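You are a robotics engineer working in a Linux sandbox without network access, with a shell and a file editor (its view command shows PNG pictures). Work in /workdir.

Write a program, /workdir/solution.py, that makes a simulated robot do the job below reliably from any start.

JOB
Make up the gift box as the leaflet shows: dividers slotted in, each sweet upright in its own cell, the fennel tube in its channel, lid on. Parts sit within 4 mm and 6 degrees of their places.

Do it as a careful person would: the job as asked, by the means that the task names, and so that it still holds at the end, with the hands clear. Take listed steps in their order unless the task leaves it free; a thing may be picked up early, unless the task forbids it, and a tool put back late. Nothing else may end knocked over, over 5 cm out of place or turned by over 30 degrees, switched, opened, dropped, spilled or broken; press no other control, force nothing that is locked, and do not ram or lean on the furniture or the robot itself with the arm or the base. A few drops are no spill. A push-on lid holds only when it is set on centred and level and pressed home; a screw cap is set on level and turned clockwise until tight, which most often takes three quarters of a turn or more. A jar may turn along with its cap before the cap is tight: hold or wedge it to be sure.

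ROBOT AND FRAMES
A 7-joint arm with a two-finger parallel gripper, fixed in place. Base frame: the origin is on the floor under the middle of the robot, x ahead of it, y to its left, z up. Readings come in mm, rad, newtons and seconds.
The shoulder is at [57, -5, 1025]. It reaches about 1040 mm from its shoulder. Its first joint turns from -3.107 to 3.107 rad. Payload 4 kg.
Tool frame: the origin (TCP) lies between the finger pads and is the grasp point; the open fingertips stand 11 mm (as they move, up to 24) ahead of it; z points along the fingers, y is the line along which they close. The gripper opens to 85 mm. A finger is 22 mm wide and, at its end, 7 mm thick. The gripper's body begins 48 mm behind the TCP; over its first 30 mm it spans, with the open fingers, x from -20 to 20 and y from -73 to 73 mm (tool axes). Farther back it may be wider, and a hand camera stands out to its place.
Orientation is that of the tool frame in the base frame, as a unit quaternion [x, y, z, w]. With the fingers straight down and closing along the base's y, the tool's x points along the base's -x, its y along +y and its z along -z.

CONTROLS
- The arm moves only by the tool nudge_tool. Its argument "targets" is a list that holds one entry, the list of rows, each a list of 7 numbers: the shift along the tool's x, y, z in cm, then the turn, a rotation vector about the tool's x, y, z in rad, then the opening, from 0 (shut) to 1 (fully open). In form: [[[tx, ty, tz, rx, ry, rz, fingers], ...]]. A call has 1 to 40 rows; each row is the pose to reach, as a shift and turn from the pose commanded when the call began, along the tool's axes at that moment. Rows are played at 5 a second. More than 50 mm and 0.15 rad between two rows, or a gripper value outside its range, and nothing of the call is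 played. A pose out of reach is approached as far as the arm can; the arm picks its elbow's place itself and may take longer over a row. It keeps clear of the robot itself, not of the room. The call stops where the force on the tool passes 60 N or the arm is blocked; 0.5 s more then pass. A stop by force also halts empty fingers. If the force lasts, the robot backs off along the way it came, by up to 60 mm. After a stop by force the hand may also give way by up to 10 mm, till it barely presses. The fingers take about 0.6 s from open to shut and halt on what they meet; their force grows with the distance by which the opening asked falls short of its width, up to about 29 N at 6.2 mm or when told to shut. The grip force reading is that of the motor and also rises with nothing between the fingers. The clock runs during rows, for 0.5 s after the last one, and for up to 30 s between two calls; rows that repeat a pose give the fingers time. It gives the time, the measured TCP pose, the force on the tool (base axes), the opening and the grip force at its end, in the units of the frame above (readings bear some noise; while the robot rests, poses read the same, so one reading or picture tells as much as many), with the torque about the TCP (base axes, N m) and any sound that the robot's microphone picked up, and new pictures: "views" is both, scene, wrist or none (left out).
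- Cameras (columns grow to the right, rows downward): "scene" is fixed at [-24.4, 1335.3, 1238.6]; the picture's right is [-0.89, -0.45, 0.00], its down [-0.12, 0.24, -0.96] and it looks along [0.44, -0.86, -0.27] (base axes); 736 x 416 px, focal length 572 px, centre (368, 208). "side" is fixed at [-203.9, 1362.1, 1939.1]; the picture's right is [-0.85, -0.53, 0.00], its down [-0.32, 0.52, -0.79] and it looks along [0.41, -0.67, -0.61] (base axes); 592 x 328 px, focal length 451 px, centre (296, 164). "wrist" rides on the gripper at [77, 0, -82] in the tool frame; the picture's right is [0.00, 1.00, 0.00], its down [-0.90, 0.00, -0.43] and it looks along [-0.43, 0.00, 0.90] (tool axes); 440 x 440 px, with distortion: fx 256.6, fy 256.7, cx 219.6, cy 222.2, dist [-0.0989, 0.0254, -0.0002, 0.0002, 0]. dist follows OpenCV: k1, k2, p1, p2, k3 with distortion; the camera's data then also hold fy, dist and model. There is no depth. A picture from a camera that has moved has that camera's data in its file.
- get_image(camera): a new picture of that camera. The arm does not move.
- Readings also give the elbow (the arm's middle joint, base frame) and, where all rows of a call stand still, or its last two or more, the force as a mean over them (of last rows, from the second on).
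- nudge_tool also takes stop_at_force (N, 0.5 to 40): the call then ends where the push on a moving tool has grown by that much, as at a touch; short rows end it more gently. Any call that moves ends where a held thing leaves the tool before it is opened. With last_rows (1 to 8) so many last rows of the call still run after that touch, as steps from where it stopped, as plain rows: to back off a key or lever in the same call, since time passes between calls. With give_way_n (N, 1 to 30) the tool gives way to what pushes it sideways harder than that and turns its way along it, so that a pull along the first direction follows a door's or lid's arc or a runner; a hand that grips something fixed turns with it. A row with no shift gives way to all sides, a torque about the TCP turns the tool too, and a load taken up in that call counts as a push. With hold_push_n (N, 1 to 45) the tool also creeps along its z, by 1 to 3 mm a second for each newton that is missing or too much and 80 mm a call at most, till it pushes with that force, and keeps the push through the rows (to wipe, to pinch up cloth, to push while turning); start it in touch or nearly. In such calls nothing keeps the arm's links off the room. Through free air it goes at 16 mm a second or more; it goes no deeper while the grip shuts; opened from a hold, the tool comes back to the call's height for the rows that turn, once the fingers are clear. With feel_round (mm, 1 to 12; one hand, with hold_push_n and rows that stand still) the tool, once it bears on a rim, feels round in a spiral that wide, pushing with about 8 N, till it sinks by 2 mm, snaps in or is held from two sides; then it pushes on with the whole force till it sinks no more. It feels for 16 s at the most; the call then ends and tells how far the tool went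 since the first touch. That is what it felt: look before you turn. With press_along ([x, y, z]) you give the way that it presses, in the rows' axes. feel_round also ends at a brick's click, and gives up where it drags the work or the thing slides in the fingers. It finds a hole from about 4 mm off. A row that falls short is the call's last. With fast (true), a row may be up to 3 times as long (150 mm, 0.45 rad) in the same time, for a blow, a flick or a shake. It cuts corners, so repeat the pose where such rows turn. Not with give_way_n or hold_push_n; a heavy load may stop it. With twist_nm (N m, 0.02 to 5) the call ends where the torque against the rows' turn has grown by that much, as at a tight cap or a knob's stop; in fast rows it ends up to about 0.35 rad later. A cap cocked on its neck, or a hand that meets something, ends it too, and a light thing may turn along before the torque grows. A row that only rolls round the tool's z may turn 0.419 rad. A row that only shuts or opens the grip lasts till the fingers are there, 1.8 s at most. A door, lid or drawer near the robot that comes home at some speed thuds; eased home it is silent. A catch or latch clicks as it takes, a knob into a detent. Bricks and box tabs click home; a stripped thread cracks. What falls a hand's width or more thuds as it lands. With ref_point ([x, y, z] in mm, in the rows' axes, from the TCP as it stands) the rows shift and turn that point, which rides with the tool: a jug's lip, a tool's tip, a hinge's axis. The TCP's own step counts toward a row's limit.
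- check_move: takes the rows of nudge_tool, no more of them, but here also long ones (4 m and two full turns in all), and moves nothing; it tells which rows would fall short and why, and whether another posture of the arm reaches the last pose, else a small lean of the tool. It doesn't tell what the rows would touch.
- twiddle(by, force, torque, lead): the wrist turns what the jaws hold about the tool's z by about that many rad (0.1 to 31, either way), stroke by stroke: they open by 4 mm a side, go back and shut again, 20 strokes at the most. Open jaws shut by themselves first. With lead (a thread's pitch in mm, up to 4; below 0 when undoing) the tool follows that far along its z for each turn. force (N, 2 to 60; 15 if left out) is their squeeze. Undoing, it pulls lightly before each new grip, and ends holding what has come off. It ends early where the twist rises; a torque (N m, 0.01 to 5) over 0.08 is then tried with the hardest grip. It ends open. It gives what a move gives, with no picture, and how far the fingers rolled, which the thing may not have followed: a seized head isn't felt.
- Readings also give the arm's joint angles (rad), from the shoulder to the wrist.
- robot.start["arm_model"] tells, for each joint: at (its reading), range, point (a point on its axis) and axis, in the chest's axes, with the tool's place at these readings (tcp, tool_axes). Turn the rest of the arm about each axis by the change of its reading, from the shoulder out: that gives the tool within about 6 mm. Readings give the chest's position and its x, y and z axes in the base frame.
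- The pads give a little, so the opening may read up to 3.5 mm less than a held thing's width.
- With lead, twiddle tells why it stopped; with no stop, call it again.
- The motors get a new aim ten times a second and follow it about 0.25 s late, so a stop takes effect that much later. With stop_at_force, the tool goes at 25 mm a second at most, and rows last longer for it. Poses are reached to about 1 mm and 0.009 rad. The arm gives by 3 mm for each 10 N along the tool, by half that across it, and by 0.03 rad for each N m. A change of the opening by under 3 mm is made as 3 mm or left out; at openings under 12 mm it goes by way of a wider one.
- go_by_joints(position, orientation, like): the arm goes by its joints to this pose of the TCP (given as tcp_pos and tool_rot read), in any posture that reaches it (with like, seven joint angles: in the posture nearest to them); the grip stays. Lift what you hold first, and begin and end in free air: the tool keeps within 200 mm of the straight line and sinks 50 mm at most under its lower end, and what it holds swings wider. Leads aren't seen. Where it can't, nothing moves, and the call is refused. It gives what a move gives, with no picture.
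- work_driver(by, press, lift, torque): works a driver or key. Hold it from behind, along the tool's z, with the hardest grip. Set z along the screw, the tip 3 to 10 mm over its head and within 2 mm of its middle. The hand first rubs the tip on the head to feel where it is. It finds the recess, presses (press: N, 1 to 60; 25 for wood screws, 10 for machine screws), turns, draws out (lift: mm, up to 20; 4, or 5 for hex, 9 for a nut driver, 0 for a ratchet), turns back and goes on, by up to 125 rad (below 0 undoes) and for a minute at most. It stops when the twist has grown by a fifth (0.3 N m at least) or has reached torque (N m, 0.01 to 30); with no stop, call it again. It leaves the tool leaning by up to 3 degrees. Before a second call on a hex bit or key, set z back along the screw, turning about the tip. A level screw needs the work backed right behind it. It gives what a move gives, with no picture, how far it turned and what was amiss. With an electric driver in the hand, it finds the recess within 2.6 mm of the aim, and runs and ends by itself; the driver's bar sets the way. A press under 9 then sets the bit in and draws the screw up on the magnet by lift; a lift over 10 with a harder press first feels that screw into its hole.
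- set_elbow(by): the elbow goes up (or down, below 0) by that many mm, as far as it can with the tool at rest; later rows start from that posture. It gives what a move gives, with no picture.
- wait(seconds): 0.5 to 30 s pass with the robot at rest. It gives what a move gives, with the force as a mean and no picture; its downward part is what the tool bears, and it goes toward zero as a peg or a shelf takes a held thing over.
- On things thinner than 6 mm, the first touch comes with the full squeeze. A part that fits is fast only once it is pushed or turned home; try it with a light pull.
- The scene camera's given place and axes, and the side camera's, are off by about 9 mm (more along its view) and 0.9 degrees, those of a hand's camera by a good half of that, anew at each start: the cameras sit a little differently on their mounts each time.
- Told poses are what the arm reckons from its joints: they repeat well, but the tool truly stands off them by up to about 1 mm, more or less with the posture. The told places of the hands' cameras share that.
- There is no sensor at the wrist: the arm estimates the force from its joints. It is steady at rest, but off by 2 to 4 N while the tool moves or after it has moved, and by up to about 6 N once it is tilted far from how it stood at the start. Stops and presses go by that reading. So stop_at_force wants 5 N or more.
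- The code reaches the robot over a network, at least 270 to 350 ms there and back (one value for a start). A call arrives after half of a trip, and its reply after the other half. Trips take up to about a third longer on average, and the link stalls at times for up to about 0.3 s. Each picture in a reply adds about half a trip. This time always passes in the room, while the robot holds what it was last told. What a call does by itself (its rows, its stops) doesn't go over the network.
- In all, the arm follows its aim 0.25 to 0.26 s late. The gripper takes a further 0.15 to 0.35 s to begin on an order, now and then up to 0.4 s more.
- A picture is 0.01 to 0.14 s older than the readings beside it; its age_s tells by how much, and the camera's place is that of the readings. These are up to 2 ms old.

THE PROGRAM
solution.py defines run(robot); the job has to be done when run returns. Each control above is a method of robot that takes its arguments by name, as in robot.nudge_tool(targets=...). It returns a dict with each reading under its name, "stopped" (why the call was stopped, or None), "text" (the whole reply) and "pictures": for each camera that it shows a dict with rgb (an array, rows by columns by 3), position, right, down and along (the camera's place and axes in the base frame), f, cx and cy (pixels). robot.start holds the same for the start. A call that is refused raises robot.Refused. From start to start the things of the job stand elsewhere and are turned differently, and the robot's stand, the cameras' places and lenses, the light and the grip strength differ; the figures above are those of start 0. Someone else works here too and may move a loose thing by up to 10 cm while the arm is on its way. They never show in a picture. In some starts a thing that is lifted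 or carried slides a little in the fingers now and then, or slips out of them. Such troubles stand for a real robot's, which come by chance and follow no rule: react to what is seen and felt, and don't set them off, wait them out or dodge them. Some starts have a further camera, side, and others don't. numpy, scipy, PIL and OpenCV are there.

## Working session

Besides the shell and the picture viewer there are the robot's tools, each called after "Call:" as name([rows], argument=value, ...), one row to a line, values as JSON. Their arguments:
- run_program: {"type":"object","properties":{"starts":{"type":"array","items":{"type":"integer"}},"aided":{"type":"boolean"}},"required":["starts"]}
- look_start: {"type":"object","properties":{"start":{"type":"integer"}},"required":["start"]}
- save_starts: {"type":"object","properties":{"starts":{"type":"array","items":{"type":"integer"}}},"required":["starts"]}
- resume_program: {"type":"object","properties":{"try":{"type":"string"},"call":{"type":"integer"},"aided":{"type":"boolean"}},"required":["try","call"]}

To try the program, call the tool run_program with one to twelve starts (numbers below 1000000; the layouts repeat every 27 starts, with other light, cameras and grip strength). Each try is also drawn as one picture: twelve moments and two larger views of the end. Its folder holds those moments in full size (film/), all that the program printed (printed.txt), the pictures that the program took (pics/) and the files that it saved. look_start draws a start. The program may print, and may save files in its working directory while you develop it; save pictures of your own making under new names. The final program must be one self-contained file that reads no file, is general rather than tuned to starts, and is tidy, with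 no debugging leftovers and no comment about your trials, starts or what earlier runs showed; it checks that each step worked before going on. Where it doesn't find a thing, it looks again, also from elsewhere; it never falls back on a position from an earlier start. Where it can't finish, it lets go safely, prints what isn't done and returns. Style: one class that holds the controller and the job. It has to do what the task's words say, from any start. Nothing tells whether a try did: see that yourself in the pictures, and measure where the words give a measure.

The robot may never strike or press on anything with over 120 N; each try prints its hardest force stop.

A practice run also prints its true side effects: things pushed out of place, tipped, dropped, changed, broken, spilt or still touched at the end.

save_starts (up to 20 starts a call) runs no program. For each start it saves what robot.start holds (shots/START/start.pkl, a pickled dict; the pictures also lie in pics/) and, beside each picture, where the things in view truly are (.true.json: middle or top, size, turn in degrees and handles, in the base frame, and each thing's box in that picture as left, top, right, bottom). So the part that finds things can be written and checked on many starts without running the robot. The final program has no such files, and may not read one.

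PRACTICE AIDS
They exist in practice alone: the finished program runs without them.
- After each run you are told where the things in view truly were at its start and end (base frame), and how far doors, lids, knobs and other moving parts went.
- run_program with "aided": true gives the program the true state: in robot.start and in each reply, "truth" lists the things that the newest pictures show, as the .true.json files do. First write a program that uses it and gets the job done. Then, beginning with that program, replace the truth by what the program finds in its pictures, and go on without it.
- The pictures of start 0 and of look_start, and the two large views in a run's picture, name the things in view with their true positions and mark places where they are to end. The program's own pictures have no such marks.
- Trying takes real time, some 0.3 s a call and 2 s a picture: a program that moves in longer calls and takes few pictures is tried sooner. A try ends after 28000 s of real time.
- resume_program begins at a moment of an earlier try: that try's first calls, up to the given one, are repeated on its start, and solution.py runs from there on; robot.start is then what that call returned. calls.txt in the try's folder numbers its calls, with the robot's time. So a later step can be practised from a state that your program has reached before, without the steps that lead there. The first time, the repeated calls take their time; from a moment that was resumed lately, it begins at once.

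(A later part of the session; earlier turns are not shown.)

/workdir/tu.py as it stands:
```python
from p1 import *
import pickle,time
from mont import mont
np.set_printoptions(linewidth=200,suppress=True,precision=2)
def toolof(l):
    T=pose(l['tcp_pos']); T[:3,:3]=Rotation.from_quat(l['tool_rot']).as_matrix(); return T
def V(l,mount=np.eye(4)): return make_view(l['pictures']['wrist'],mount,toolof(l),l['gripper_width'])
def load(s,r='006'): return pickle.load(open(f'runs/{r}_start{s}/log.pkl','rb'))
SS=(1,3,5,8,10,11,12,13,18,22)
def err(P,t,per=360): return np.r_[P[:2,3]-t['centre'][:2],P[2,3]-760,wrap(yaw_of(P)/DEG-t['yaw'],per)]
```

```bash
cd /workdir && cat p2.py && cat b.sh dbg.py ev.py
```

```text
# ---------------------------------------------------------------- the job

def finger_outline(opening):
    """Points on the outside of both fingers, in the tool's frame."""
    points = []
    for up in np.arange(0.0, 22.0, 1.5):
        outside = opening / 2 + np.interp(up, (6, 10), (7, 13))
        points.append(corners((-11, 0, 11), (-outside, outside), [tip_length(opening) - up]))
    return np.vstack(points)


def release_height(box, tool, opening):
    """By how much the tool has to stay over this pose for its fingers to clear the dividers and the walls."""
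    points = apply(inverse(box) @ tool, finger_outline(opening))
    at_wall = np.any(np.abs(points[:, :2]) > BOX_HALF - CARD - 1.5, axis=1)
    return max(0.0, np.max(np.where(at_wall, BOX_HEIGHT, GRID_TOP) + 0.7 - points[:, 2]))


def unmasked(view):
    """The same view for looking at what is between the fingers."""
    return SimpleNamespace(**{**vars(view), "free": np.ones_like(view.free)})


class GiftBoxPacker:
    """Drives the arm and packs the box."""

    def __init__(self, robot):
        self.robot = robot
        self.mount = np.eye(4)
        self.opening = FULL_OPENING
        self.overview = []
        self.box = None
        self.read(robot.start)
        self.aim = self.tool
        self.tray = None

    # ------------------------------------------------------------ moving

    def read(self, reply):
        self.reply = reply
        self.tool = pose(reply["tcp_pos"], turn=Rotation.from_quat(reply["tool_rot"]).as_rotvec())
        self.width = reply["gripper_width"]

    def path(self, stations, step):
        """Poses from the present aim through the stations; the hand never turns through its wrist's stop."""
        heading, lean = heading_and_lean(self.aim)
        wrist = bearing(self.aim[:3, 3]) + self.reply["joint angles"][6]
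        last = np.r_[self.aim[:3, 3], wrist + wrap(heading - wrist), lean]
        poses = []
        for station in stations:
            heading, lean = heading_and_lean(station)
            goal = np.r_[station[:3, 3], outward(heading, station[:3, 3], 2 * np.pi), lean]
            change = goal - last
            turn = abs(change[3]) + np.linalg.norm(change[4:])
            count = int(np.ceil(max(np.linalg.norm(change[:3]) / step, turn / 0.14, 0.1)))
            for share in np.arange(1, count + 1) / count:
                at = last + share * change
                poses.append(pose(at[:3], turn=at[4:]) @ hand_axes(at[3], 0))
            last = goal
        return poses

    def play(self, poses, look=False, pressing=False, **options):
        """Plays poses as rows, and keeps track of the pose that the arm aims at, which it only nearly reaches."""
        for first in range(0, len(poses), 40):
            batch = poses[first:first + 40]
            steps = [inverse(self.aim) @ each for each in batch]
            rows = [[*step[:3, 3] / 10, *turn_of(step), self.opening / FULL_OPENING] for step in steps]
            views = "wrist" if look and first + 40 >= len(poses) else "none"
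            self.read(self.robot.nudge_tool(targets=[np.array(rows).tolist()], views=views, **options))
            if self.reply["stopped"]:
                self.aim = self.tool
                return False
            error = inverse(batch[-1]) @ self.tool
            small = np.linalg.norm(error[:3, 3]) < 2 and np.linalg.norm(turn_of(error)) < 1 * DEG
            share = 0.0 if pressing else 0.25 if small else 1.0
            self.aim = batch[-1] @ pose(share * error[:3, 3], turn=share * turn_of(error))
        return True

    def move(self, *stations, opening=None, step=45.0, look=False):
        """Moves through free air. With look, gives the wrist camera's view from the end."""
        if opening is not None:
            self.opening = opening
        for _ in range(2):
            poses = self.path(stations, step)
            if self.play(poses + poses[-1:] * (2 if look else 1), look):
                return self.view() if look else None
            stations = (shifted(self.aim, dz=20), stations[-1])
        raise RuntimeError(f"the arm was stopped on its way: {self.reply['stopped']}")

    def travel(self, target, **options):
        """Moves by way of a safe height."""
        stations = [target]
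        if np.linalg.norm((target - self.aim)[:2, 3]) > 30:
            stations = [shifted(end, dz=TRAVEL_HEIGHT - end[2, 3]) for end in (self.aim, target)
                        if end[2, 3] < TRAVEL_HEIGHT - 5] + stations
        return self.move(*stations, **options)

    def lower(self, target, force, step=3.0):
        """Goes to a pose gently, till it is there or meets something. Gives the height that is left."""
        self.play(self.path([target], step), pressing=True, stop_at_force=force)
        return self.tool[2, 3] - target[2, 3]

    def rise(self, height, **options):
        return self.move(shifted(self.aim, dz=height), step=12.0, **options)

    def grip(self, opening):
        self.opening = opening
        self.play([self.aim] * 4, pressing=True)

    def grip_lightly(self, width):
        """Shuts on a delicate thing of about that width with a few newtons. False if it isn't there."""
        asked = width - 2.2
        for _ in range(4):
            self.grip(asked)
            force = self.reply["finger_force"]
            dbg("  grip", asked, self.width, force)  # DBG
            if 2 <= force <= 6.8:
                return True
            self.grip(asked + 7)
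            asked += np.clip((force - 4.2) / 4, -1.5, 2.0)
        return False

    # ------------------------------------------------------------ looking

    def view(self):
        return make_view(self.reply["pictures"]["wrist"], self.mount, self.tool, self.width)

    def look_over(self, point, height, heading=None, pitch=20 * DEG, back=0.0, opening=None):
        heading = bearing(point) if heading is None else heading
        return self.travel(eye_pose(point, height, heading, pitch, back), opening=opening, look=True)

    def survey(self, shift=(0, 0)):
        """Takes pictures of the whole bench."""
        self.overview = [self.look_over((*np.add(spot, shift), BENCH), 390, 0.0, 25 * DEG) for spot in SURVEY_SPOTS]

    def find(self, name, search, least, near=None):
        """Finds a thing from close by: where it was last seen, else where the pictures of the bench show it."""
        for shift in (None, (0, 0), (70, -90), (-30, 90)):
            if shift:
                self.survey(shift)
            if shift or near is None:
                found = [search(view, view.camera[:3, 3] + [60, 0, 0], 240) for view in self.overview]
                near = max(found, key=lambda entry: entry[0])[1][:3, 3]
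            view = self.look_over((*near[:2], BENCH), 290, back=25)
            score, place = search(view, near, 130)
            dbg("find", name, round(score, 2), place[:2, 3], yaw_of(place) / DEG)  # DBG
            if score >= least:
                return view, place
        raise RuntimeError(f"{name} was not found")

    # ------------------------------------------------------------ the box

    def find_box(self, span=9.0, lift=0.6):
        """Finds the box anew, and the side that its channel is on."""
        for _ in range(TRIES):
            near = None if self.box is None else self.box[:3, 3]
            _, box = self.find("the box", search_box, 0.72, near)
            view = self.look_at_box(box)
            fit = refine_box(view, search_box(view, box[:3, 3], 30)[1], span, lift)
            if fit is None:
                continue
            if self.box is None:
                self.box = fit.pose @ pose(yaw=np.pi * (channel_side(view, fit.pose) < 0))
            else:
                self.box = aligned(fit.pose, self.box)
            dbg("box", self.box[:3, 3], yaw_of(self.box) / DEG, channel_side(view, self.box))  # DBG
            return
        raise RuntimeError("the box's rim could not be made out")

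    def look_at_box(self, box, **options):
        middle = apply(box, (0, 0, BOX_HEIGHT))
        return self.look_over(middle, 200, outward(yaw_of(box), middle, np.pi / 2), back=25, **options)

    def calibrate_camera(self):
        """Learns how the camera sits on the hand by looking at the box from several sides."""
        for _ in range(TRIES):
            self.find_box(span=12.0, lift=4.0)
            middle = apply(self.box, (0, 0, BOX_HEIGHT))
            sightings = []
            for turn, aside, height in ((70, 0, 230), (0, 70, 250), (0, -70, 250), (-70, 0, 230), (0, 0, 170)):
                spot = middle + aside * pose(yaw=bearing(middle))[:3, 1]
                view = self.look_over(spot, height, bearing(middle) + turn * DEG, back=20)
                fit = refine_box(view, search_box(view, middle, 25)[1], 12.0, 4.0)
                if fit is not None:
                    sightings.append((view, fit))
            if len(sightings) < 4:
                continue
            mount, box, worst = calibrate(sightings, self.mount, self.box)
            dbg("calib", len(sightings), mount[:3, 3], turn_of(mount) / DEG, box[:3, 3], yaw_of(box) / DEG, worst)  # DBG
            if worst < 0.5:
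                self.mount, self.box = mount, box
                for view in self.overview:
                    view.camera = view.told @ mount
                return
        raise RuntimeError("the pictures of the box don't agree")

    def track_box(self, view):
        """Brings the box's pose up to date. False if the view doesn't show it about where it was."""
        fit = refine_box(view, self.box, 6.0)
        if fit is None:
            return False
        self.box = pose((*fit.pose[:2, 3], BENCH), yaw_of(fit.pose))
        dbg("  track", fit.pose[:3, 3], yaw_of(fit.pose) / DEG, len(fit.hits))  # DBG
        return True

    # ------------------------------------------------------------ the dividers

    def take_divider(self, length):
        """Lifts a divider out of its rack. Gives its top edge's pose in the tool's frame, or None."""
        _, top = self.find("a divider", lambda *where: search_divider(*where, length, self.box), 0.8)
        heading = outward(yaw_of(top), top[:3, 3])
        top = pose(top[:3, 3], heading)
        view = self.look_over(top[:3, 3], 160, heading, 15 * DEG, back=-12, opening=FULL_OPENING)
        trace = trace_divider(view, top, length)
        dbg("trace", trace and (trace.ends, trace.share))  # DBG
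        if trace is None or None in trace.ends or abs(trace.ends[1] - trace.ends[0] - length) > 5:
            return None
        top = trace.pose @ pose((np.mean(trace.ends), 0, 0))
        grasp = hand_pose(apply(top, (1, 0, -9)), hand_axes(yaw_of(top), 15 * DEG), CARD)
        self.move(shifted(grasp, dz=22), opening=13.0)
        if self.lower(grasp, 8) > 2:
            self.rise(40)
            return None
        self.grip(0.0)
        held = inverse(self.tool) @ top
        self.rise(45)
        return held

    def see_held_divider(self, view, held, length):
        trace = trace_divider(view, view.tool @ held, length, 4.0, start=16.0)
        dbg("  held", trace and (apply(inverse(view.tool @ held), trace.pose[:3, 3]), wrap(yaw_of(trace.pose) - yaw_of(view.tool @ held)) / DEG, trace.ends, trace.share))  # DBG
        if trace is None or trace.ends[1] is None:
            return None
        return inverse(view.tool) @ trace.pose @ pose((trace.ends[1] - length / 2, 0, 0))

    def slot_divider(self, length, x, y, yaw):
        for _ in range(TRIES):
            held = self.take_divider(length)
            if held is not None:
                break

        def seat():
            top = self.box @ pose((x, y, GRID_TOP), yaw)
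            return pose(top[:3, 3], outward(yaw_of(top), top[:3, 3])) @ inverse(held)

        def askew(height):
            """Off the seat, so that the divider's ends pass the rim with room to spare."""
            top = seat() @ held
            if length == LONG:
                top = top @ pose(yaw=-12 * DEG * np.sign(wrap(yaw_of(top) - bearing(top[:3, 3]))))
            else:
                top = pose(3 * self.box[:3, 1]) @ top
            return shifted(top, dz=height) @ inverse(held)

        for _ in range(6):
            before = seat()
            view = self.travel(shifted(before, dz=40), look=True)
            held = self.see_held_divider(view, held, length)
            hide(view, apply(view.tool @ held, corners((-length / 2 - 2, length / 2 + 2), (-4, 4), (0, -DIVIDER_HEIGHT))))
            if not self.track_box(view):
                self.find_box()
            elif apart(before, seat()) < 0.6:
                break
        self.move(askew(37))
        left = self.lower(askew(24), 8)
        self.move(shifted(seat(), dz=24), step=3.0)
        left = self.lower(shifted(seat(), dz=-6), 12, 2.0) - 6
        dbg("  left", left, self.reply["ft_force"], self.reply["stopped"])  # DBG
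        self.grip(13.0)
        self.rise(40)
        view = self.look_at_box(self.box, opening=FULL_OPENING)
        self.track_box(view)
        trace = trace_divider(view, self.box @ pose((x, y, GRID_TOP), yaw), length, 4.0)
        dbg("  placed", trace and (apply(inverse(self.box), trace.pose[:3, 3]), trace.ends, trace.share))  # DBG

    # ------------------------------------------------------------ the sweets

    def loose_sweets(self, view, kind, centre, radius):
        return [(score, sweet) for score, sweet in search_sweets(view, kind, centre, radius)
                if not over_box(self.box, sweet[0, 3], sweet[1, 3])]

    def set_down_pose(self, cell, held):
        """The best pose to let a held sweet go at, and its cost: mostly the height that the sweet has to drop."""
        choices = []
        for quarter in range(4):
            tool = self.box @ pose((*cell, FLOOR), quarter * np.pi / 2) @ inverse(held)
            drop = release_height(self.box, tool, SWEET_WIDTH + 4)
            awkward = not in_reach(tool, 45) or twist(tool) > 100 * DEG
            choices.append((drop + twist(tool) + 100 * awkward, shifted(tool, dz=drop)))
        return min(choices, key=lambda choice: choice[0])

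    def plan_sweet_grasp(self, sweet, kind, cell, others):
        """The grasp that keeps the fingers off the other sweets and suits the cell."""
        choices = []
        for pitch in np.array([12, 18, 24, 30]) * DEG:
            held = inverse(hand_pose((0, 0, SWEET_GRIPPED_AT), hand_axes(0, pitch), SWEET_WIDTH))
            cost = self.set_down_pose(cell, held)[0]
            for turn in np.arange(0, 360, 90 if kind == "barfi" else 15) * DEG:
                tool = sweet @ pose(yaw=turn) @ inverse(held)
                tips = apply(tool, finger_outline(44)[:30])
                gap = min((np.linalg.norm((tips - other)[:, :2], axis=1).min() - SWEET_WIDTH / 2
                           for other in others), default=99)
                awkward = not in_reach(tool, 45) or twist(tool) > 100 * DEG
                choices.append((cost + 2 * twist(tool) + 3 * max(0, 8 - gap) + 100 * awkward, tool, held))
        return min(choices, key=lambda choice: choice[0])[1:]

    def take_sweet(self, kind, cell):
        """Lifts a sweet off the tray. Gives its underside's pose in the tool's frame, or None."""
        def search(view, centre, radius):
            return max(self.loose_sweets(view, kind, centre, radius), key=lambda entry: entry[0],
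                       default=(0.0, pose(centre)))

        _, sweet = self.find(f"a {kind}", search, 0.76, self.tray)
        self.tray = sweet[:3, 3]
        view = self.look_over(sweet[:3, 3], 185, pitch=15 * DEG, opening=FULL_OPENING)
        sweet = refine_sweet(view, kind, sweet[:3, 3])
        if sweet is None:
            return None
        others = [other[:3, 3] for each in SWEET_SEEN_AT for score, other in search_sweets(view, each, sweet[:3, 3], 75)
                  if score > 0.55 and apart(other, sweet) > 20]
        grasp, held = self.plan_sweet_grasp(sweet, kind, cell, others)
        dbg("sweet", kind, sweet[:3, 3], yaw_of(sweet) / DEG, len(others), np.array(heading_and_lean(grasp)[0]) / DEG, np.linalg.norm(heading_and_lean(grasp)[1]) / DEG)  # DBG
        self.move(shifted(grasp, dz=24), opening=44.0)
        if self.lower(grasp, 7) > 2 or not self.grip_lightly(SWEET_WIDTH):
            self.rise(40, opening=44.0)
            return None
        self.rise(35)
        return held

    def place_sweet(self, kind, cell):
        for _ in range(TRIES):
            held = self.take_sweet(kind, cell)
            if held is not None:
                break
        release = self.set_down_pose(cell, held)[1]
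        view = self.travel(shifted(release, dz=BENCH + 45 - (release @ held)[2, 3]), look=True)
        seen = refine_sweet(unmasked(view), kind, (view.tool @ held)[:3, 3])
        dbg("  held", None if seen is None else (inverse(view.tool @ held) @ seen)[:3, 3], self.width, self.reply["finger_force"])  # DBG
        ok = self.track_box(view)
        cost, release = self.set_down_pose(cell, held)
        left = self.lower(release, 7)
        dbg("  set", ok, "drop", (release @ held)[2, 3] - BENCH - FLOOR, "left", left, self.reply["ft_force"], self.reply["stopped"])  # DBG
        self.grip(SWEET_WIDTH + 4)
        self.rise(30)
        view = self.look_at_box(self.box, opening=FULL_OPENING)
        self.track_box(view)
        seen = refine_sweet(view, kind, apply(self.box, (*cell, FLOOR)))
        dbg("  placed", None if seen is None else (apply(inverse(self.box), seen[:3, 3])[:2] - cell, wrap(yaw_of(seen) - yaw_of(self.box), np.pi / 2) / DEG))  # DBG

    # ------------------------------------------------------------ the tube

    def lay_tube(self):
        _, tube = self.find("the fennel tube", search_tube, 0.65, self.tray)
        view = self.look_over(tube[:3, 3], 175, outward(yaw_of(tube), tube[:3, 3]), 15 * DEG, opening=FULL_OPENING)
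        tube = refine_tube(view, tube)
        choices = []
        for pitch in np.arange(0, 25, 4) * DEG:
            for roll in np.arange(-20, 21, 2) * DEG:
                axes = hand_axes(outward(yaw_of(tube), tube[:3, 3]), pitch, roll)
                tool = hand_pose(tube[:3, 3] + 4 * axes[:3, 2], axes, TUBE_WIDTH)
                choices.append((pitch + abs(roll) + 100 * (not in_reach(tool, 40)), tool, pitch))
        _, grasp, pitch = min(choices, key=lambda choice: choice[0])
        dbg("tube", tube[:3, 3], yaw_of(tube) / DEG, heading_and_lean(grasp)[1] / DEG)  # DBG
        self.move(shifted(grasp, dz=25), opening=25.0)
        left = self.lower(grasp, 7)
        dbg("  left", left, self.reply["ft_force"], self.reply["stopped"])  # DBG
        self.grip(TUBE_WIDTH - 2)
        dbg('  grip', self.width, self.reply['finger_force'])  # DBG
        self.rise(40)
        place = self.box @ pose((0, CHANNEL_Y, FLOOR + TUBE_WIDTH / 2))
        choices = []
        for roll in np.arange(-20, 21, 2) * DEG:
            axes = hand_axes(outward(yaw_of(place), place[:3, 3]), pitch, roll)
            tool = hand_pose(place[:3, 3] + 4 * axes[:3, 2], axes, TUBE_WIDTH)
            choices.append((abs(roll) + 100 * (not in_reach(tool, 60)), tool))
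        tool = min(choices, key=lambda choice: choice[0])[1]
        held = inverse(tool) @ aligned(place, tool)
        view = self.travel(shifted(tool, dz=50), look=True)
        seen = refine_tube(unmasked(view), view.tool @ held)
        dbg("  held", None if seen is None else (inverse(view.tool @ held) @ seen)[:3, 3], self.width, self.reply["finger_force"])  # DBG
        ok = self.track_box(view)
        tool = aligned(self.box @ pose((0, CHANNEL_Y, FLOOR + TUBE_WIDTH / 2)), tool) @ inverse(held)
        drop = release_height(self.box, tool, TUBE_WIDTH + 5)
        left = self.lower(shifted(tool, dz=drop), 7)
        dbg("  set", ok, "drop", drop, "left", left, self.reply["ft_force"], self.reply["stopped"])  # DBG
        self.grip(TUBE_WIDTH + 5)
        self.rise(30)
        place = self.box @ pose((0, CHANNEL_Y, FLOOR + TUBE_WIDTH / 2))
        view = self.look_over(place[:3, 3], 200, outward(yaw_of(place), place[:3, 3]), opening=FULL_OPENING)
        self.track_box(view)
        seen = refine_tube(view, place)
        dbg("  placed", None if seen is None else apply(inverse(self.box), seen[:3, 3]))  # DBG

    # ------------------------------------------------------------ the lid

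    def close_lid(self):
        view, lid = self.find("the lid", search_lid, 0.6)
        lid = refine_lid(view, lid).pose
        dbg("lid", lid[:3, 3], turn_of(lid) / DEG)  # DBG
        choices = []
        for pitch in np.arange(10, 42, 2) * DEG:
            for turn in np.arange(0, 360, 10) * DEG:
                held = inverse(hand_pose((0, 0, 2 + 11 * np.sin(pitch)), hand_axes(turn, pitch), 32))
                tool = lid @ inverse(held)
                seats = [self.box @ pose((0, 0, BOX_HEIGHT + CARD), half) @ inverse(held) for half in (0, np.pi)]
                seat = min(seats, key=twist)
                awkward = (not in_reach(tool, 50)) + (not in_reach(seat, 40)) + (twist(tool) > 100 * DEG)
                choices.append((4 * pitch + twist(tool) + twist(seat) + 100 * awkward, tool, pitch, turn))
        cost, grasp, pitch, turn = min(choices, key=lambda choice: choice[0])
        dbg("  grasp", cost, pitch / DEG, turn / DEG)  # DBG
        self.travel(shifted(grasp, dz=30), opening=55.0)
        left = self.lower(grasp, 7)
        dbg("  left", left, self.reply["ft_force"], self.reply["stopped"])  # DBG
        self.grip(0.0)
        held = inverse(self.tool) @ lid
        dbg("  grip", self.width, self.reply["finger_force"])  # DBG
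        view = self.rise(50, look=True)
        for _ in range(2):
            fit = refine_lid(view, view.tool @ held)
            dbg("  held", fit and ((inverse(view.tool @ held) @ fit.pose)[:3, 3], turn_of(inverse(view.tool @ held) @ fit.pose) / DEG, len(fit.hits)), self.width)  # DBG
            if fit:
                held = inverse(view.tool) @ fit.pose
            seat = min((self.box @ pose((0, 0, BOX_HEIGHT + CARD), half) @ inverse(held) for half in (0, np.pi)), key=twist)
            view = self.travel(shifted(seat, dz=25), look=True)
        left = self.lower(shifted(seat, dz=-10), 20, 1.5) - 10
        dbg("  left", left, self.reply["ft_force"], self.reply["stopped"])  # DBG
        self.lower(shifted(seat, dz=-25), 30, 1.5)  # DBG
        dbg("  hard", (self.tool - seat)[:3, 3], self.reply["ft_force"], self.reply["stopped"], [k for k in self.reply])  # DBG
        self.play([self.aim] * 15, hold_push_n=45)  # DBG
        dbg("  hard", (self.tool - seat)[:3, 3], self.reply["ft_force"], self.reply["stopped"])  # DBG
        self.move(shifted(seat, dz=8), step=3, look=True)  # DBG
        dbg("  pull", (self.tool - seat)[:3, 3], self.reply["ft_force"], self.reply["truth"][0]["foot_top_z"])  # DBG
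        self.lower(shifted(seat, dz=-10), 20, 1.5)  # DBG
        self.grip(50)
        self.rise(40)
        view = self.look_at_box(self.box, opening=FULL_OPENING)
        fit = refine_lid(view, self.box @ pose((0, 0, BOX_HEIGHT + CARD)))
        dbg("  placed", fit and ((inverse(self.box) @ fit.pose)[:3, 3], turn_of(inverse(self.box) @ fit.pose) / DEG, len(fit.hits)))  # DBG

    def run(self):
        self.survey()
        self.calibrate_camera()
        for divider in DIVIDERS:
            self.slot_divider(*divider)
        for y, kinds in ROWS:
            for x, kind in zip(CELL_X, kinds):
                self.place_sweet(kind, np.array([x, y]))
        self.lay_tube()
        self.close_lid()


def run(robot):
    GiftBoxPacker(robot).run()
#!/bin/bash
cd /workdir
if [ "$1" = final ]; then cat p1.py p2.py | grep -v '# DBG$' > solution.py; else cat p1.py p2.py dbg.py > solution.py; fi
python3 -c "import ast;ast.parse(open('solution.py').read())"


import pickle, traceback
np.set_printoptions(linewidth=200, suppress=True, precision=2)
_out = open("dbg.txt", "w")
_log = []
def _fmt(a):
    if isinstance(a, (float, np.floating)): return "%.2f" % a
    if isinstance(a, (tuple, list)): return "(" + " ".join(_fmt(b) for b in a) + ")"
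    return str(a)
def dbg(*a):
    print("#%d" % (len(_log) - 1), *[_fmt(b) for b in a], file=_out, flush=True)
class _Spy:
    def __init__(s, r): s.r = r; s.start = r.start; s.Refused = r.Refused
    def __getattr__(s, name):
        def call(**k):
            o = getattr(s.r, name)(**k)
            e = {a: b for a, b in o.items()}; e["args"] = k; e["name"] = name
            _log.append(e)
            extra = [l for l in o.get("text", "").splitlines() if "sound" in l.lower() or "short" in l.lower() or "hear" in l.lower()]
            if (o.get("stopped") and "stop_at_force" not in k) or extra: dbg("!!", o.get("stopped"), extra)
            return o
        return call
_run = run
def run(robot):
    try: _run(_Spy(robot))
    except Exception: traceback.print_exc(file=_out); print("EXC")
    _out.flush()
    pickle.dump(_log, open("log.pkl", "wb"))
"""Compact judgement of aided runs from the truth in their logs."""
from tu import *
import sys,glob
NAME={'orange laddu':'laddu','pistachio barfi':'barfi','brown peda':'peda'}
def judge(d):
    L=pickle.load(open(d+'/log.pkl','rb')); Ts=[l['truth'] for l in L if l.get('truth')]
    if not Ts: return 'no truth'
    T=Ts[-1]; b=[t for t in T if t['name']=='open gift box'][0]; B=inverse(pose((*b['centre'][:2],760),b['yaw']*DEG)); o=[]; worst=0
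    for t in T:
        p=apply(B,t['centre']); n=t['name']
        if n in NAME:
            e=min(np.hypot(p[0]-x,p[1]-y) for y,ks in ROWS for x,k in zip(CELL_X,ks) if k==NAME[n]); worst=max(worst,e)
            o.append('%.1f'%e+('(%d)'%wrap(t['yaw']-b['yaw'],90) if 'barfi' in n else '')+('T%d'%t['tilt'] if t['tilt']>2 else '')+('Z%d'%p[2] if abs(p[2]-18)>1 else ''))
        elif 'divider' in n:
            e=min(np.hypot(p[0]-x,p[1]-y) for l,x,y,_ in DIVIDERS if l==t['size'][0])
            if e>2 or abs(p[2]-14)>1 or t['tilt']>1: o.append('DIV %.1f z%d t%d'%(e,p[2],t['tilt']))
        elif 'lid' in n: o.append('lid %.1f z%d t%d y%d'%(np.hypot(*p[:2]),p[2],t['tilt'],wrap(t['yaw']-b['yaw'],180)))
        elif 'box' not in n: o.append('%s %s'%(n,p.round(1)))
    return ' '.join(o)
if __name__=='__main__':
    for d in sorted(glob.glob('runs/%s_start*'%sys.argv[1])): print(d[14:],judge(d))
```

```bash
cd /workdir && ls runs runs/009_start0 && cat runs/009_start0/dbg.txt | sed -n 1,200p | cut -c1-170 | head -150; cat mont.py tu.py
```

```text
runs:
003_start0
004_start6
005_start6
006_start1
006_start10
006_start11
006_start12
006_start13
006_start18
006_start22
006_start3
006_start5
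006_start8
007_start1
007_start6
008_start6
009_start0
009_start10
009_start13
009_start22
009_start23
009_start8
010_start6

runs/009_start0:
calls.txt
dbg.txt
film
film.png
log.pkl
pics
printed.txt
solution.py
#3 find the box 0.89 [679.7 167.8] 54.00
#4 box [680.72 167.12 765.99] -127.23 0.87
#9 calib 5 [ 0.58 -4.42  5.25] [-1.   -0.44  0.29] [679.09 167.33 760.  ] -127.54 20.37
#10 find the box 0.85 [630.72 137.12] 54.00
#11 box [629.83 137.06 766.08] -127.62 0.84
#16 calib 5 [-0.74 -2.27  5.73] [-0.53 -0.19  0.42] [628.65 137.41 760.  ] -128.03 0.17
#17 find a divider 0.97 [603.61 425.44] 0.00
#18 trace ((-90.86 91.65) 1.00)
#23   held ([0.   0.71 0.  ] 0.03 (None 91.80) 1.00)
#23   track [628.85 137.37 760.27] -128.05 69
#24   held ([ 0.  -0.2  0. ] -0.04 (None 91.01) 1.00)
#24   track [629.02 137.24 760.22] -128.08 67
#28   left 0.00 (-0.70 0.30 0.00) stopped in row 15: the force on the tool changed by as much as was asked; the commanded pose now lies on the row's line, as far along as
#31   track [628.42 137.79 760.02] -128.14 113
#31   placed ([-0.   11.42 24.  ] (-90.92 80.36) 1.00)
#32 find a divider 0.96 [603.61 397.44] 0.00
#33 trace ((-90.60 91.90) 1.00)
#38   held ([ 0.    0.65 -0.  ] 0.06 (None 91.94) 1.00)
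#38   track [628.39 137.6  759.98] -128.23 63
#39   held ([-0.    0.02 -0.  ] -0.06 (None 91.42) 1.00)
#39   track [628.67 137.96 759.96] -128.23 65
#43   left -0.30 (-0.60 -0.40 1.40) stopped in row 15: the force on the tool changed by as much as was asked; the commanded pose now lies on the row's line, as far along 
#46   track [628.31 137.81 759.97] -128.21 116
#46   placed ([  0.  -33.6  24. ] (-90.36 78.79) 0.83)
#47 find a divider 1.00 [601.92 375.06] 0.00
#48 trace ((-65.56 70.77) 1.00)
#53   held ([ 0.   -0.55 -0.  ] 0.01 (None 68.23) 1.00)
#53   track [628.3  137.54 759.97] -128.24 50
#57   left 0.00 (-0.90 1.30 1.40) stopped in row 16: the force on the tool changed by as much as was asked; the commanded pose now lies on the row's line, as far along as
#60   track [628.54 137.95 760.1 ] -128.17 118
#60   placed ([-46.51 -11.    24.  ] (-68.37 67.54) 0.72)
#61 find a divider 1.00 [603.92 349.06] 178.00
#62 trace ((-67.25 68.90) 1.00)
#67   held ([-0.  -0.7  0. ] 0.13 (None 68.17) 1.00)
#67   track [628.45 137.4  760.14] -128.15 78
#71   left -0.30 (-2.50 0.90 1.60) stopped in row 16: the force on the tool changed by as much as was asked; the commanded pose now lies on the row's line, as far along a
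#74   track [628.52 137.67 759.92] -128.12 118
#74   placed ([ -0.18 -11.    24.  ] (-67.96 67.86) 1.00)
#75 find a divider 0.99 [603.92 325.06] 0.00
#76 trace ((-67.50 69.06) 1.00)
#81   held ([-0.   -0.76  0.  ] -0.23 (None 68.50) 1.00)
#81   track [628.32 137.14 759.93] -128.09 53
#85   left -0.10 (-2.90 -0.60 10.70) None
#88   track [628.6  137.96 759.78] -128.00 120
#88   placed ([ 45.96 -11.    24.  ] (-68.63 67.24) 1.00)
#89 find a laddu 0.94 [539.61 -54.14] 0.00
#90 sweet laddu [540.33 -56.88 764.  ] 27.07 3 -2.93 12.00
#93 !! stopped in row 4: the held thing left the tool; the commanded pose is now the measured one ()
#93   grip 32.30 37.70 2.30
#95   held [0.5  1.06 0.  ] 33.70 2.90
#95   track [628.75 137.81 760.13] -128.03 45
#96   set True drop 6.54 left -0.02 (0.50 -0.10 0.50) None
#99   track [628.41 137.7  759.92] -128.01 118
#99   placed ([2.2 0.1] 6.35)
#100 find a barfi 0.97 [ 604.11 -109.64] 0.00
#101 sweet barfi [ 603.24 -110.98  764.  ] 10.97 4 10.97 12.00
#104   grip 32.30 34.80 7.80
#106 !! stopped in row 4: the held thing left the tool; the commanded pose is now the measured one ()
#106   grip 33.20 34.80 0.50
#108   grip 32.27 34.40 4.80
#110   held [-1.37  0.62 -0.  ] 34.40 4.30
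#110   track [628.6  138.07 760.14] -128.05 63
#111   set True drop 6.54 left -0.12 (-0.50 0.20 -1.10) None
#114   track [628.39 137.75 759.96] -128.01 117
#114   placed ([-0.53  0.39] 1.54)
#115 find a peda 0.96 [643.11 -36.14] 0.00
#116 sweet peda [642.86 -37.73 764.  ] 17.68 4 2.68 12.00
#119   grip 32.30 34.40 4.80
#121   held [-1.18  0.51 -0.  ] 34.40 5.00
#121   track [628.61 137.81 759.89] -128.00 79
#122   set True drop 6.54 left -0.32 (0.30 -0.10 -0.60) None
#125   track [628.5  137.44 759.84] -128.00 117
#125   placed ([0.11 0.67] -42.73)
#126 find a pink 0.99 [704.61 -90.14] 0.00
#127 sweet pink [705.62 -92.45 764.  ] 24.28 3 -5.72 12.00
#130   grip 32.30 34.00 4.00
#132   held [-1.15  0.92 -0.  ] 34.00 4.30
#132   track [628.62 137.34 759.58] -127.99 56
#133   set True drop 6.54 left -0.22 (-0.90 -1.10 1.00) None
#136   track [628.26 137.87 759.92] -128.03 118
#136   placed ([2.24 0.4 ] 43.56)
#137 find a pink 0.99 [ 716.61 -153.14] 0.00
#138 sweet pink [ 717.02 -155.24  764.  ] 21.85 1 -8.15 12.00
#141   grip 32.30 34.40 6.40
#143   held [-0.56  0.95  0.  ] 33.70 5.40
#143   track [628.74 138.07 760.05] -128.06 52
#144   set True drop 6.54 left -0.22 (-0.60 -0.40 1.40) None
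#147   track [628.07 137.89 759.81] -127.99 118
#147   placed ([ 1.01 -0.28] -0.93)
#148 find a laddu 0.00 [ 716.61 -153.14] 0.00
#152 find a laddu 0.94 [ 551.62 -116.96] 0.00
#153 sweet laddu [ 551.9  -120.15  764.  ] 26.18 0 -18.82 12.00
#156   grip 32.30 34.00 3.90
#157 !! stopped in row 4: the held thing left the tool; the commanded pose is now the measured one ()
#159   held None 31.80 0.00
#159   track [628.57 137.83 759.94] -128.01 67
#160   set True drop 6.54 left 0.38 (-0.50 -0.90 0.20) None
#163   track [628.73 137.92 759.87] -127.98 119
#163   placed None
#164 find a barfi 0.97 [592.12 -47.96] 0.00
#165 sweet barfi [591.58 -48.11 764.  ] 10.81 0 10.81 12.00
#168   grip 32.30 34.40 4.30
#170   held [-0.9   0.36  0.  ] 34.40 4.00
#170   track [628.4  137.95 759.8 ] -127.99 92
#171   set True drop 6.54 left -0.12 (-0.10 0.10 0.90) None
#174   track [628.48 137.95 759.99] -128.01 117
#174   placed ([-0.15 -0.61] -1.19)
#175 find a peda 0.84 [ 656.62 -100.46] 0.00
#176 sweet peda [ 654.23 -100.7   764.  ] 15.59 2 -14.41 12.00
#179   grip 32.30 34.40 4.30
#181   held [ 0.22  0.52 -0.  ] 34.40 4.40
#181   track [630.46 140.26 760.02] -128.07 63
#182   set True drop 6.54 left -0.22 (0.60 0.00 0.20) None
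#185   track [628.68 137.84 759.69] -128.03 118
#185   placed ([-2.35 -0.85] -14.89)
#186 find a peda 0.77 [ 665.62 -161.96] 0.00
#187 sweet peda [ 665.52 -163.76  764.  ] 15.50 1 -14.50 12.00
#190   grip 32.30 34.40 7.60
#192 !! stopped in row 4: the held thing left the tool; the commanded pose is now the measured one ()
#192   grip 33.15 34.40 2.40
#194   held [-0.75  0.68  0.  ] 34.40 3.40
#195   set False drop 17.54 left -0.12 (-0.30 0.60 -0.60) None
#198   track [628.4  137.86 759.89] -128.00 118
#198   placed ([-0.74 -0.38] -3.54)
#199 find a pink 0.69 [689.62 -34.46] 0.00
#203 find a pink 1.00 [692.91 -27.57] 0.00
#204 sweet pink [694.04 -29.34 764.  ] 8.86 0 -6.14 12.00
#207   grip 32.30 34.40 4.40
#209   held [ 1.83 -1.03  0.01] 34.40 5.30
#209   track [628.84 137.59 759.92] -128.08 54
#210   set True drop 6.54 left -0.02 (-1.60 0.20 0.80) None
#213   track [628.49 137.86 759.89] -128.03 118
#213   placed ([-0.17  0.53] -14.93)
#214 find a laddu 0.00 [692.91 -27.57] 0.00
#218 find a laddu 0.94 [ 548.93 -121.24] 0.00
#219 sweet laddu [ 550.37 -124.16  764.  ] 24.90 2 -20.10 12.00
#222 !! stopped in row 4: the held thing left the tool; the commanded pose is now the measured one ()
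#222   grip 32.30 42.20 0.00
#224   grip 31.25 33.70 8.40
#226   grip 32.30 34.00 3.10
#228 !! stopped in row 7: the held thing left the tool; the commanded pose is now the measured one ()
#229   held None 31.80 0.10
#229   track [628.32 137.67 759.85] -128.02 62
#230   set True drop 6.54 left 0.28 (-0.10 -0.20 0.70) None
#233   track [628.64 137.82 759.8 ] -128.01 118
#233   placed None
#234 find a barfi 0.96 [ 616.43 -172.24] 0.00
#235 sweet barfi [ 614.55 -174.29  764.  ] 11.05 1 11.05 12.00
#238   grip 32.30 34.80 4.80
#240   held [-0.98  0.4   0.  ] 34.80 5.10
import pickle,cv2,numpy as np,sys
def mont(ims,cols,sc,fn='v/a.png'):
    ims=list(ims)
    while len(ims)%cols: ims.append(ims[0]*0)
    m=np.vstack([np.hstack(ims[i:i+cols]) for i in range(0,len(ims),cols)])
    cv2.imwrite(fn,cv2.resize(m,None,fx=sc,fy=sc,interpolation=cv2.INTER_CUBIC if sc>=1 else cv2.INTER_AREA)[:,:,::-1])
if __name__=='__main__':
    L=pickle.load(open(sys.argv[1]+'/log.pkl','rb'))
    idx=eval(sys.argv[2]); mont([L[i]['pictures']['wrist']['rgb'] for i in idx],int(sys.argv[3]),float(sys.argv[4]),sys.argv[5] if len(sys.argv)>5 else 'v/a.png')
from p1 import *
import pickle,time
from mont import mont
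np.set_printoptions(linewidth=200,suppress=True,precision=2)
def toolof(l):
    T=pose(l['tcp_pos']); T[:3,:3]=Rotation.from_quat(l['tool_rot']).as_matrix(); return T
def V(l,mount=np.eye(4)): return make_view(l['pictures']['wrist'],mount,toolof(l),l['gripper_width'])
def load(s,r='006'): return pickle.load(open(f'runs/{r}_start{s}/log.pkl','rb'))
SS=(1,3,5,8,10,11,12,13,18,22)
def err(P,t,per=360): return np.r_[P[:2,3]-t['centre'][:2],P[2,3]-760,wrap(yaw_of(P)/DEG-t['yaw'],per)]
```

View /workdir/start0/pics/000_side.png

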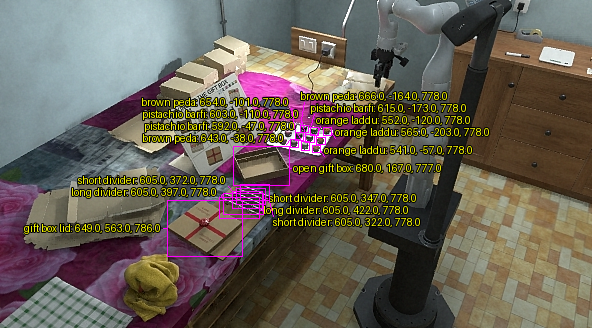

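```bash
cd /workdir && sed -n 150,200p runs/009_start0/dbg.txt | cut -c1-170; python3 mont.py runs/009_start0 "[17,23,89,95,214,233]" 3 1.0
```

```text
#240   held [-0.98  0.4   0.  ] 34.80 5.10
#240   track [630.37 140.31 760.07] -127.99 35
#241   set True drop 17.54 left -0.32 (0.90 -0.30 -0.60) None
#244   track [628.08 138.23 759.78] -128.27 118
#244   placed ([-1.53 -2.44] -0.57)
#245 find the fennel tube 0.22 [ 742.43 -181.24] 75.00
#249 find the fennel tube 0.85 [747.01 -83.74] 102.00
#250 tube [747.07 -83.71 771.75] 100.52 [-0.  0.  0.]
#252   left 0.09 (0.60 -0.40 0.80) None
#253   grip 15.50 17.50
#255   held [-4.98  1.41  0.  ] 15.50 17.70
#255   track [628.15 138.04 760.01] -128.33 35
#256   set True drop 27.80 left -0.50 (0.30 -0.30 0.60) None
#259   track [628.24 137.74 759.91] -128.27 103
#259   placed None
#260 find the lid 0.73 [649.31 563.75] 174.00
#260 lid [648.45 564.2  786.31] [  0.13   0.37 174.64]
#260   grasp 2.96 20.00 230.00
#262   left -0.42 (0.00 0.50 -0.70) None
#263   grip 34.80 29.00
#264   held ([ 0.38 -0.34  0.92] [-0.23 -0.13  0.33] 53) 34.80
#265   held ([-0.04 -0.78 -0.4 ] [-0.    0.16 -0.19] 55) 34.80
#267   left -0.67 (-4.70 -3.00 14.20) None
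#268   hard [ 0.98 -0.23 -2.97] (-7.70 -4.60 31.30) None (stopped text time tcp_pos tool_rot ft_force ft_torque gripper_width finger_force joint angles elbow joints allow
#269   hard [ 1.88  0.37 -3.67] (-8.70 -8.90 44.00) None
#270   pull [ 1.88  0.87 -3.47] (-0.20 -5.80 26.10) (760.00 795.00)
#274   placed ([-0.32 -1.1  37.56] [ 0.09 -0.25 -0.02] 110)
```

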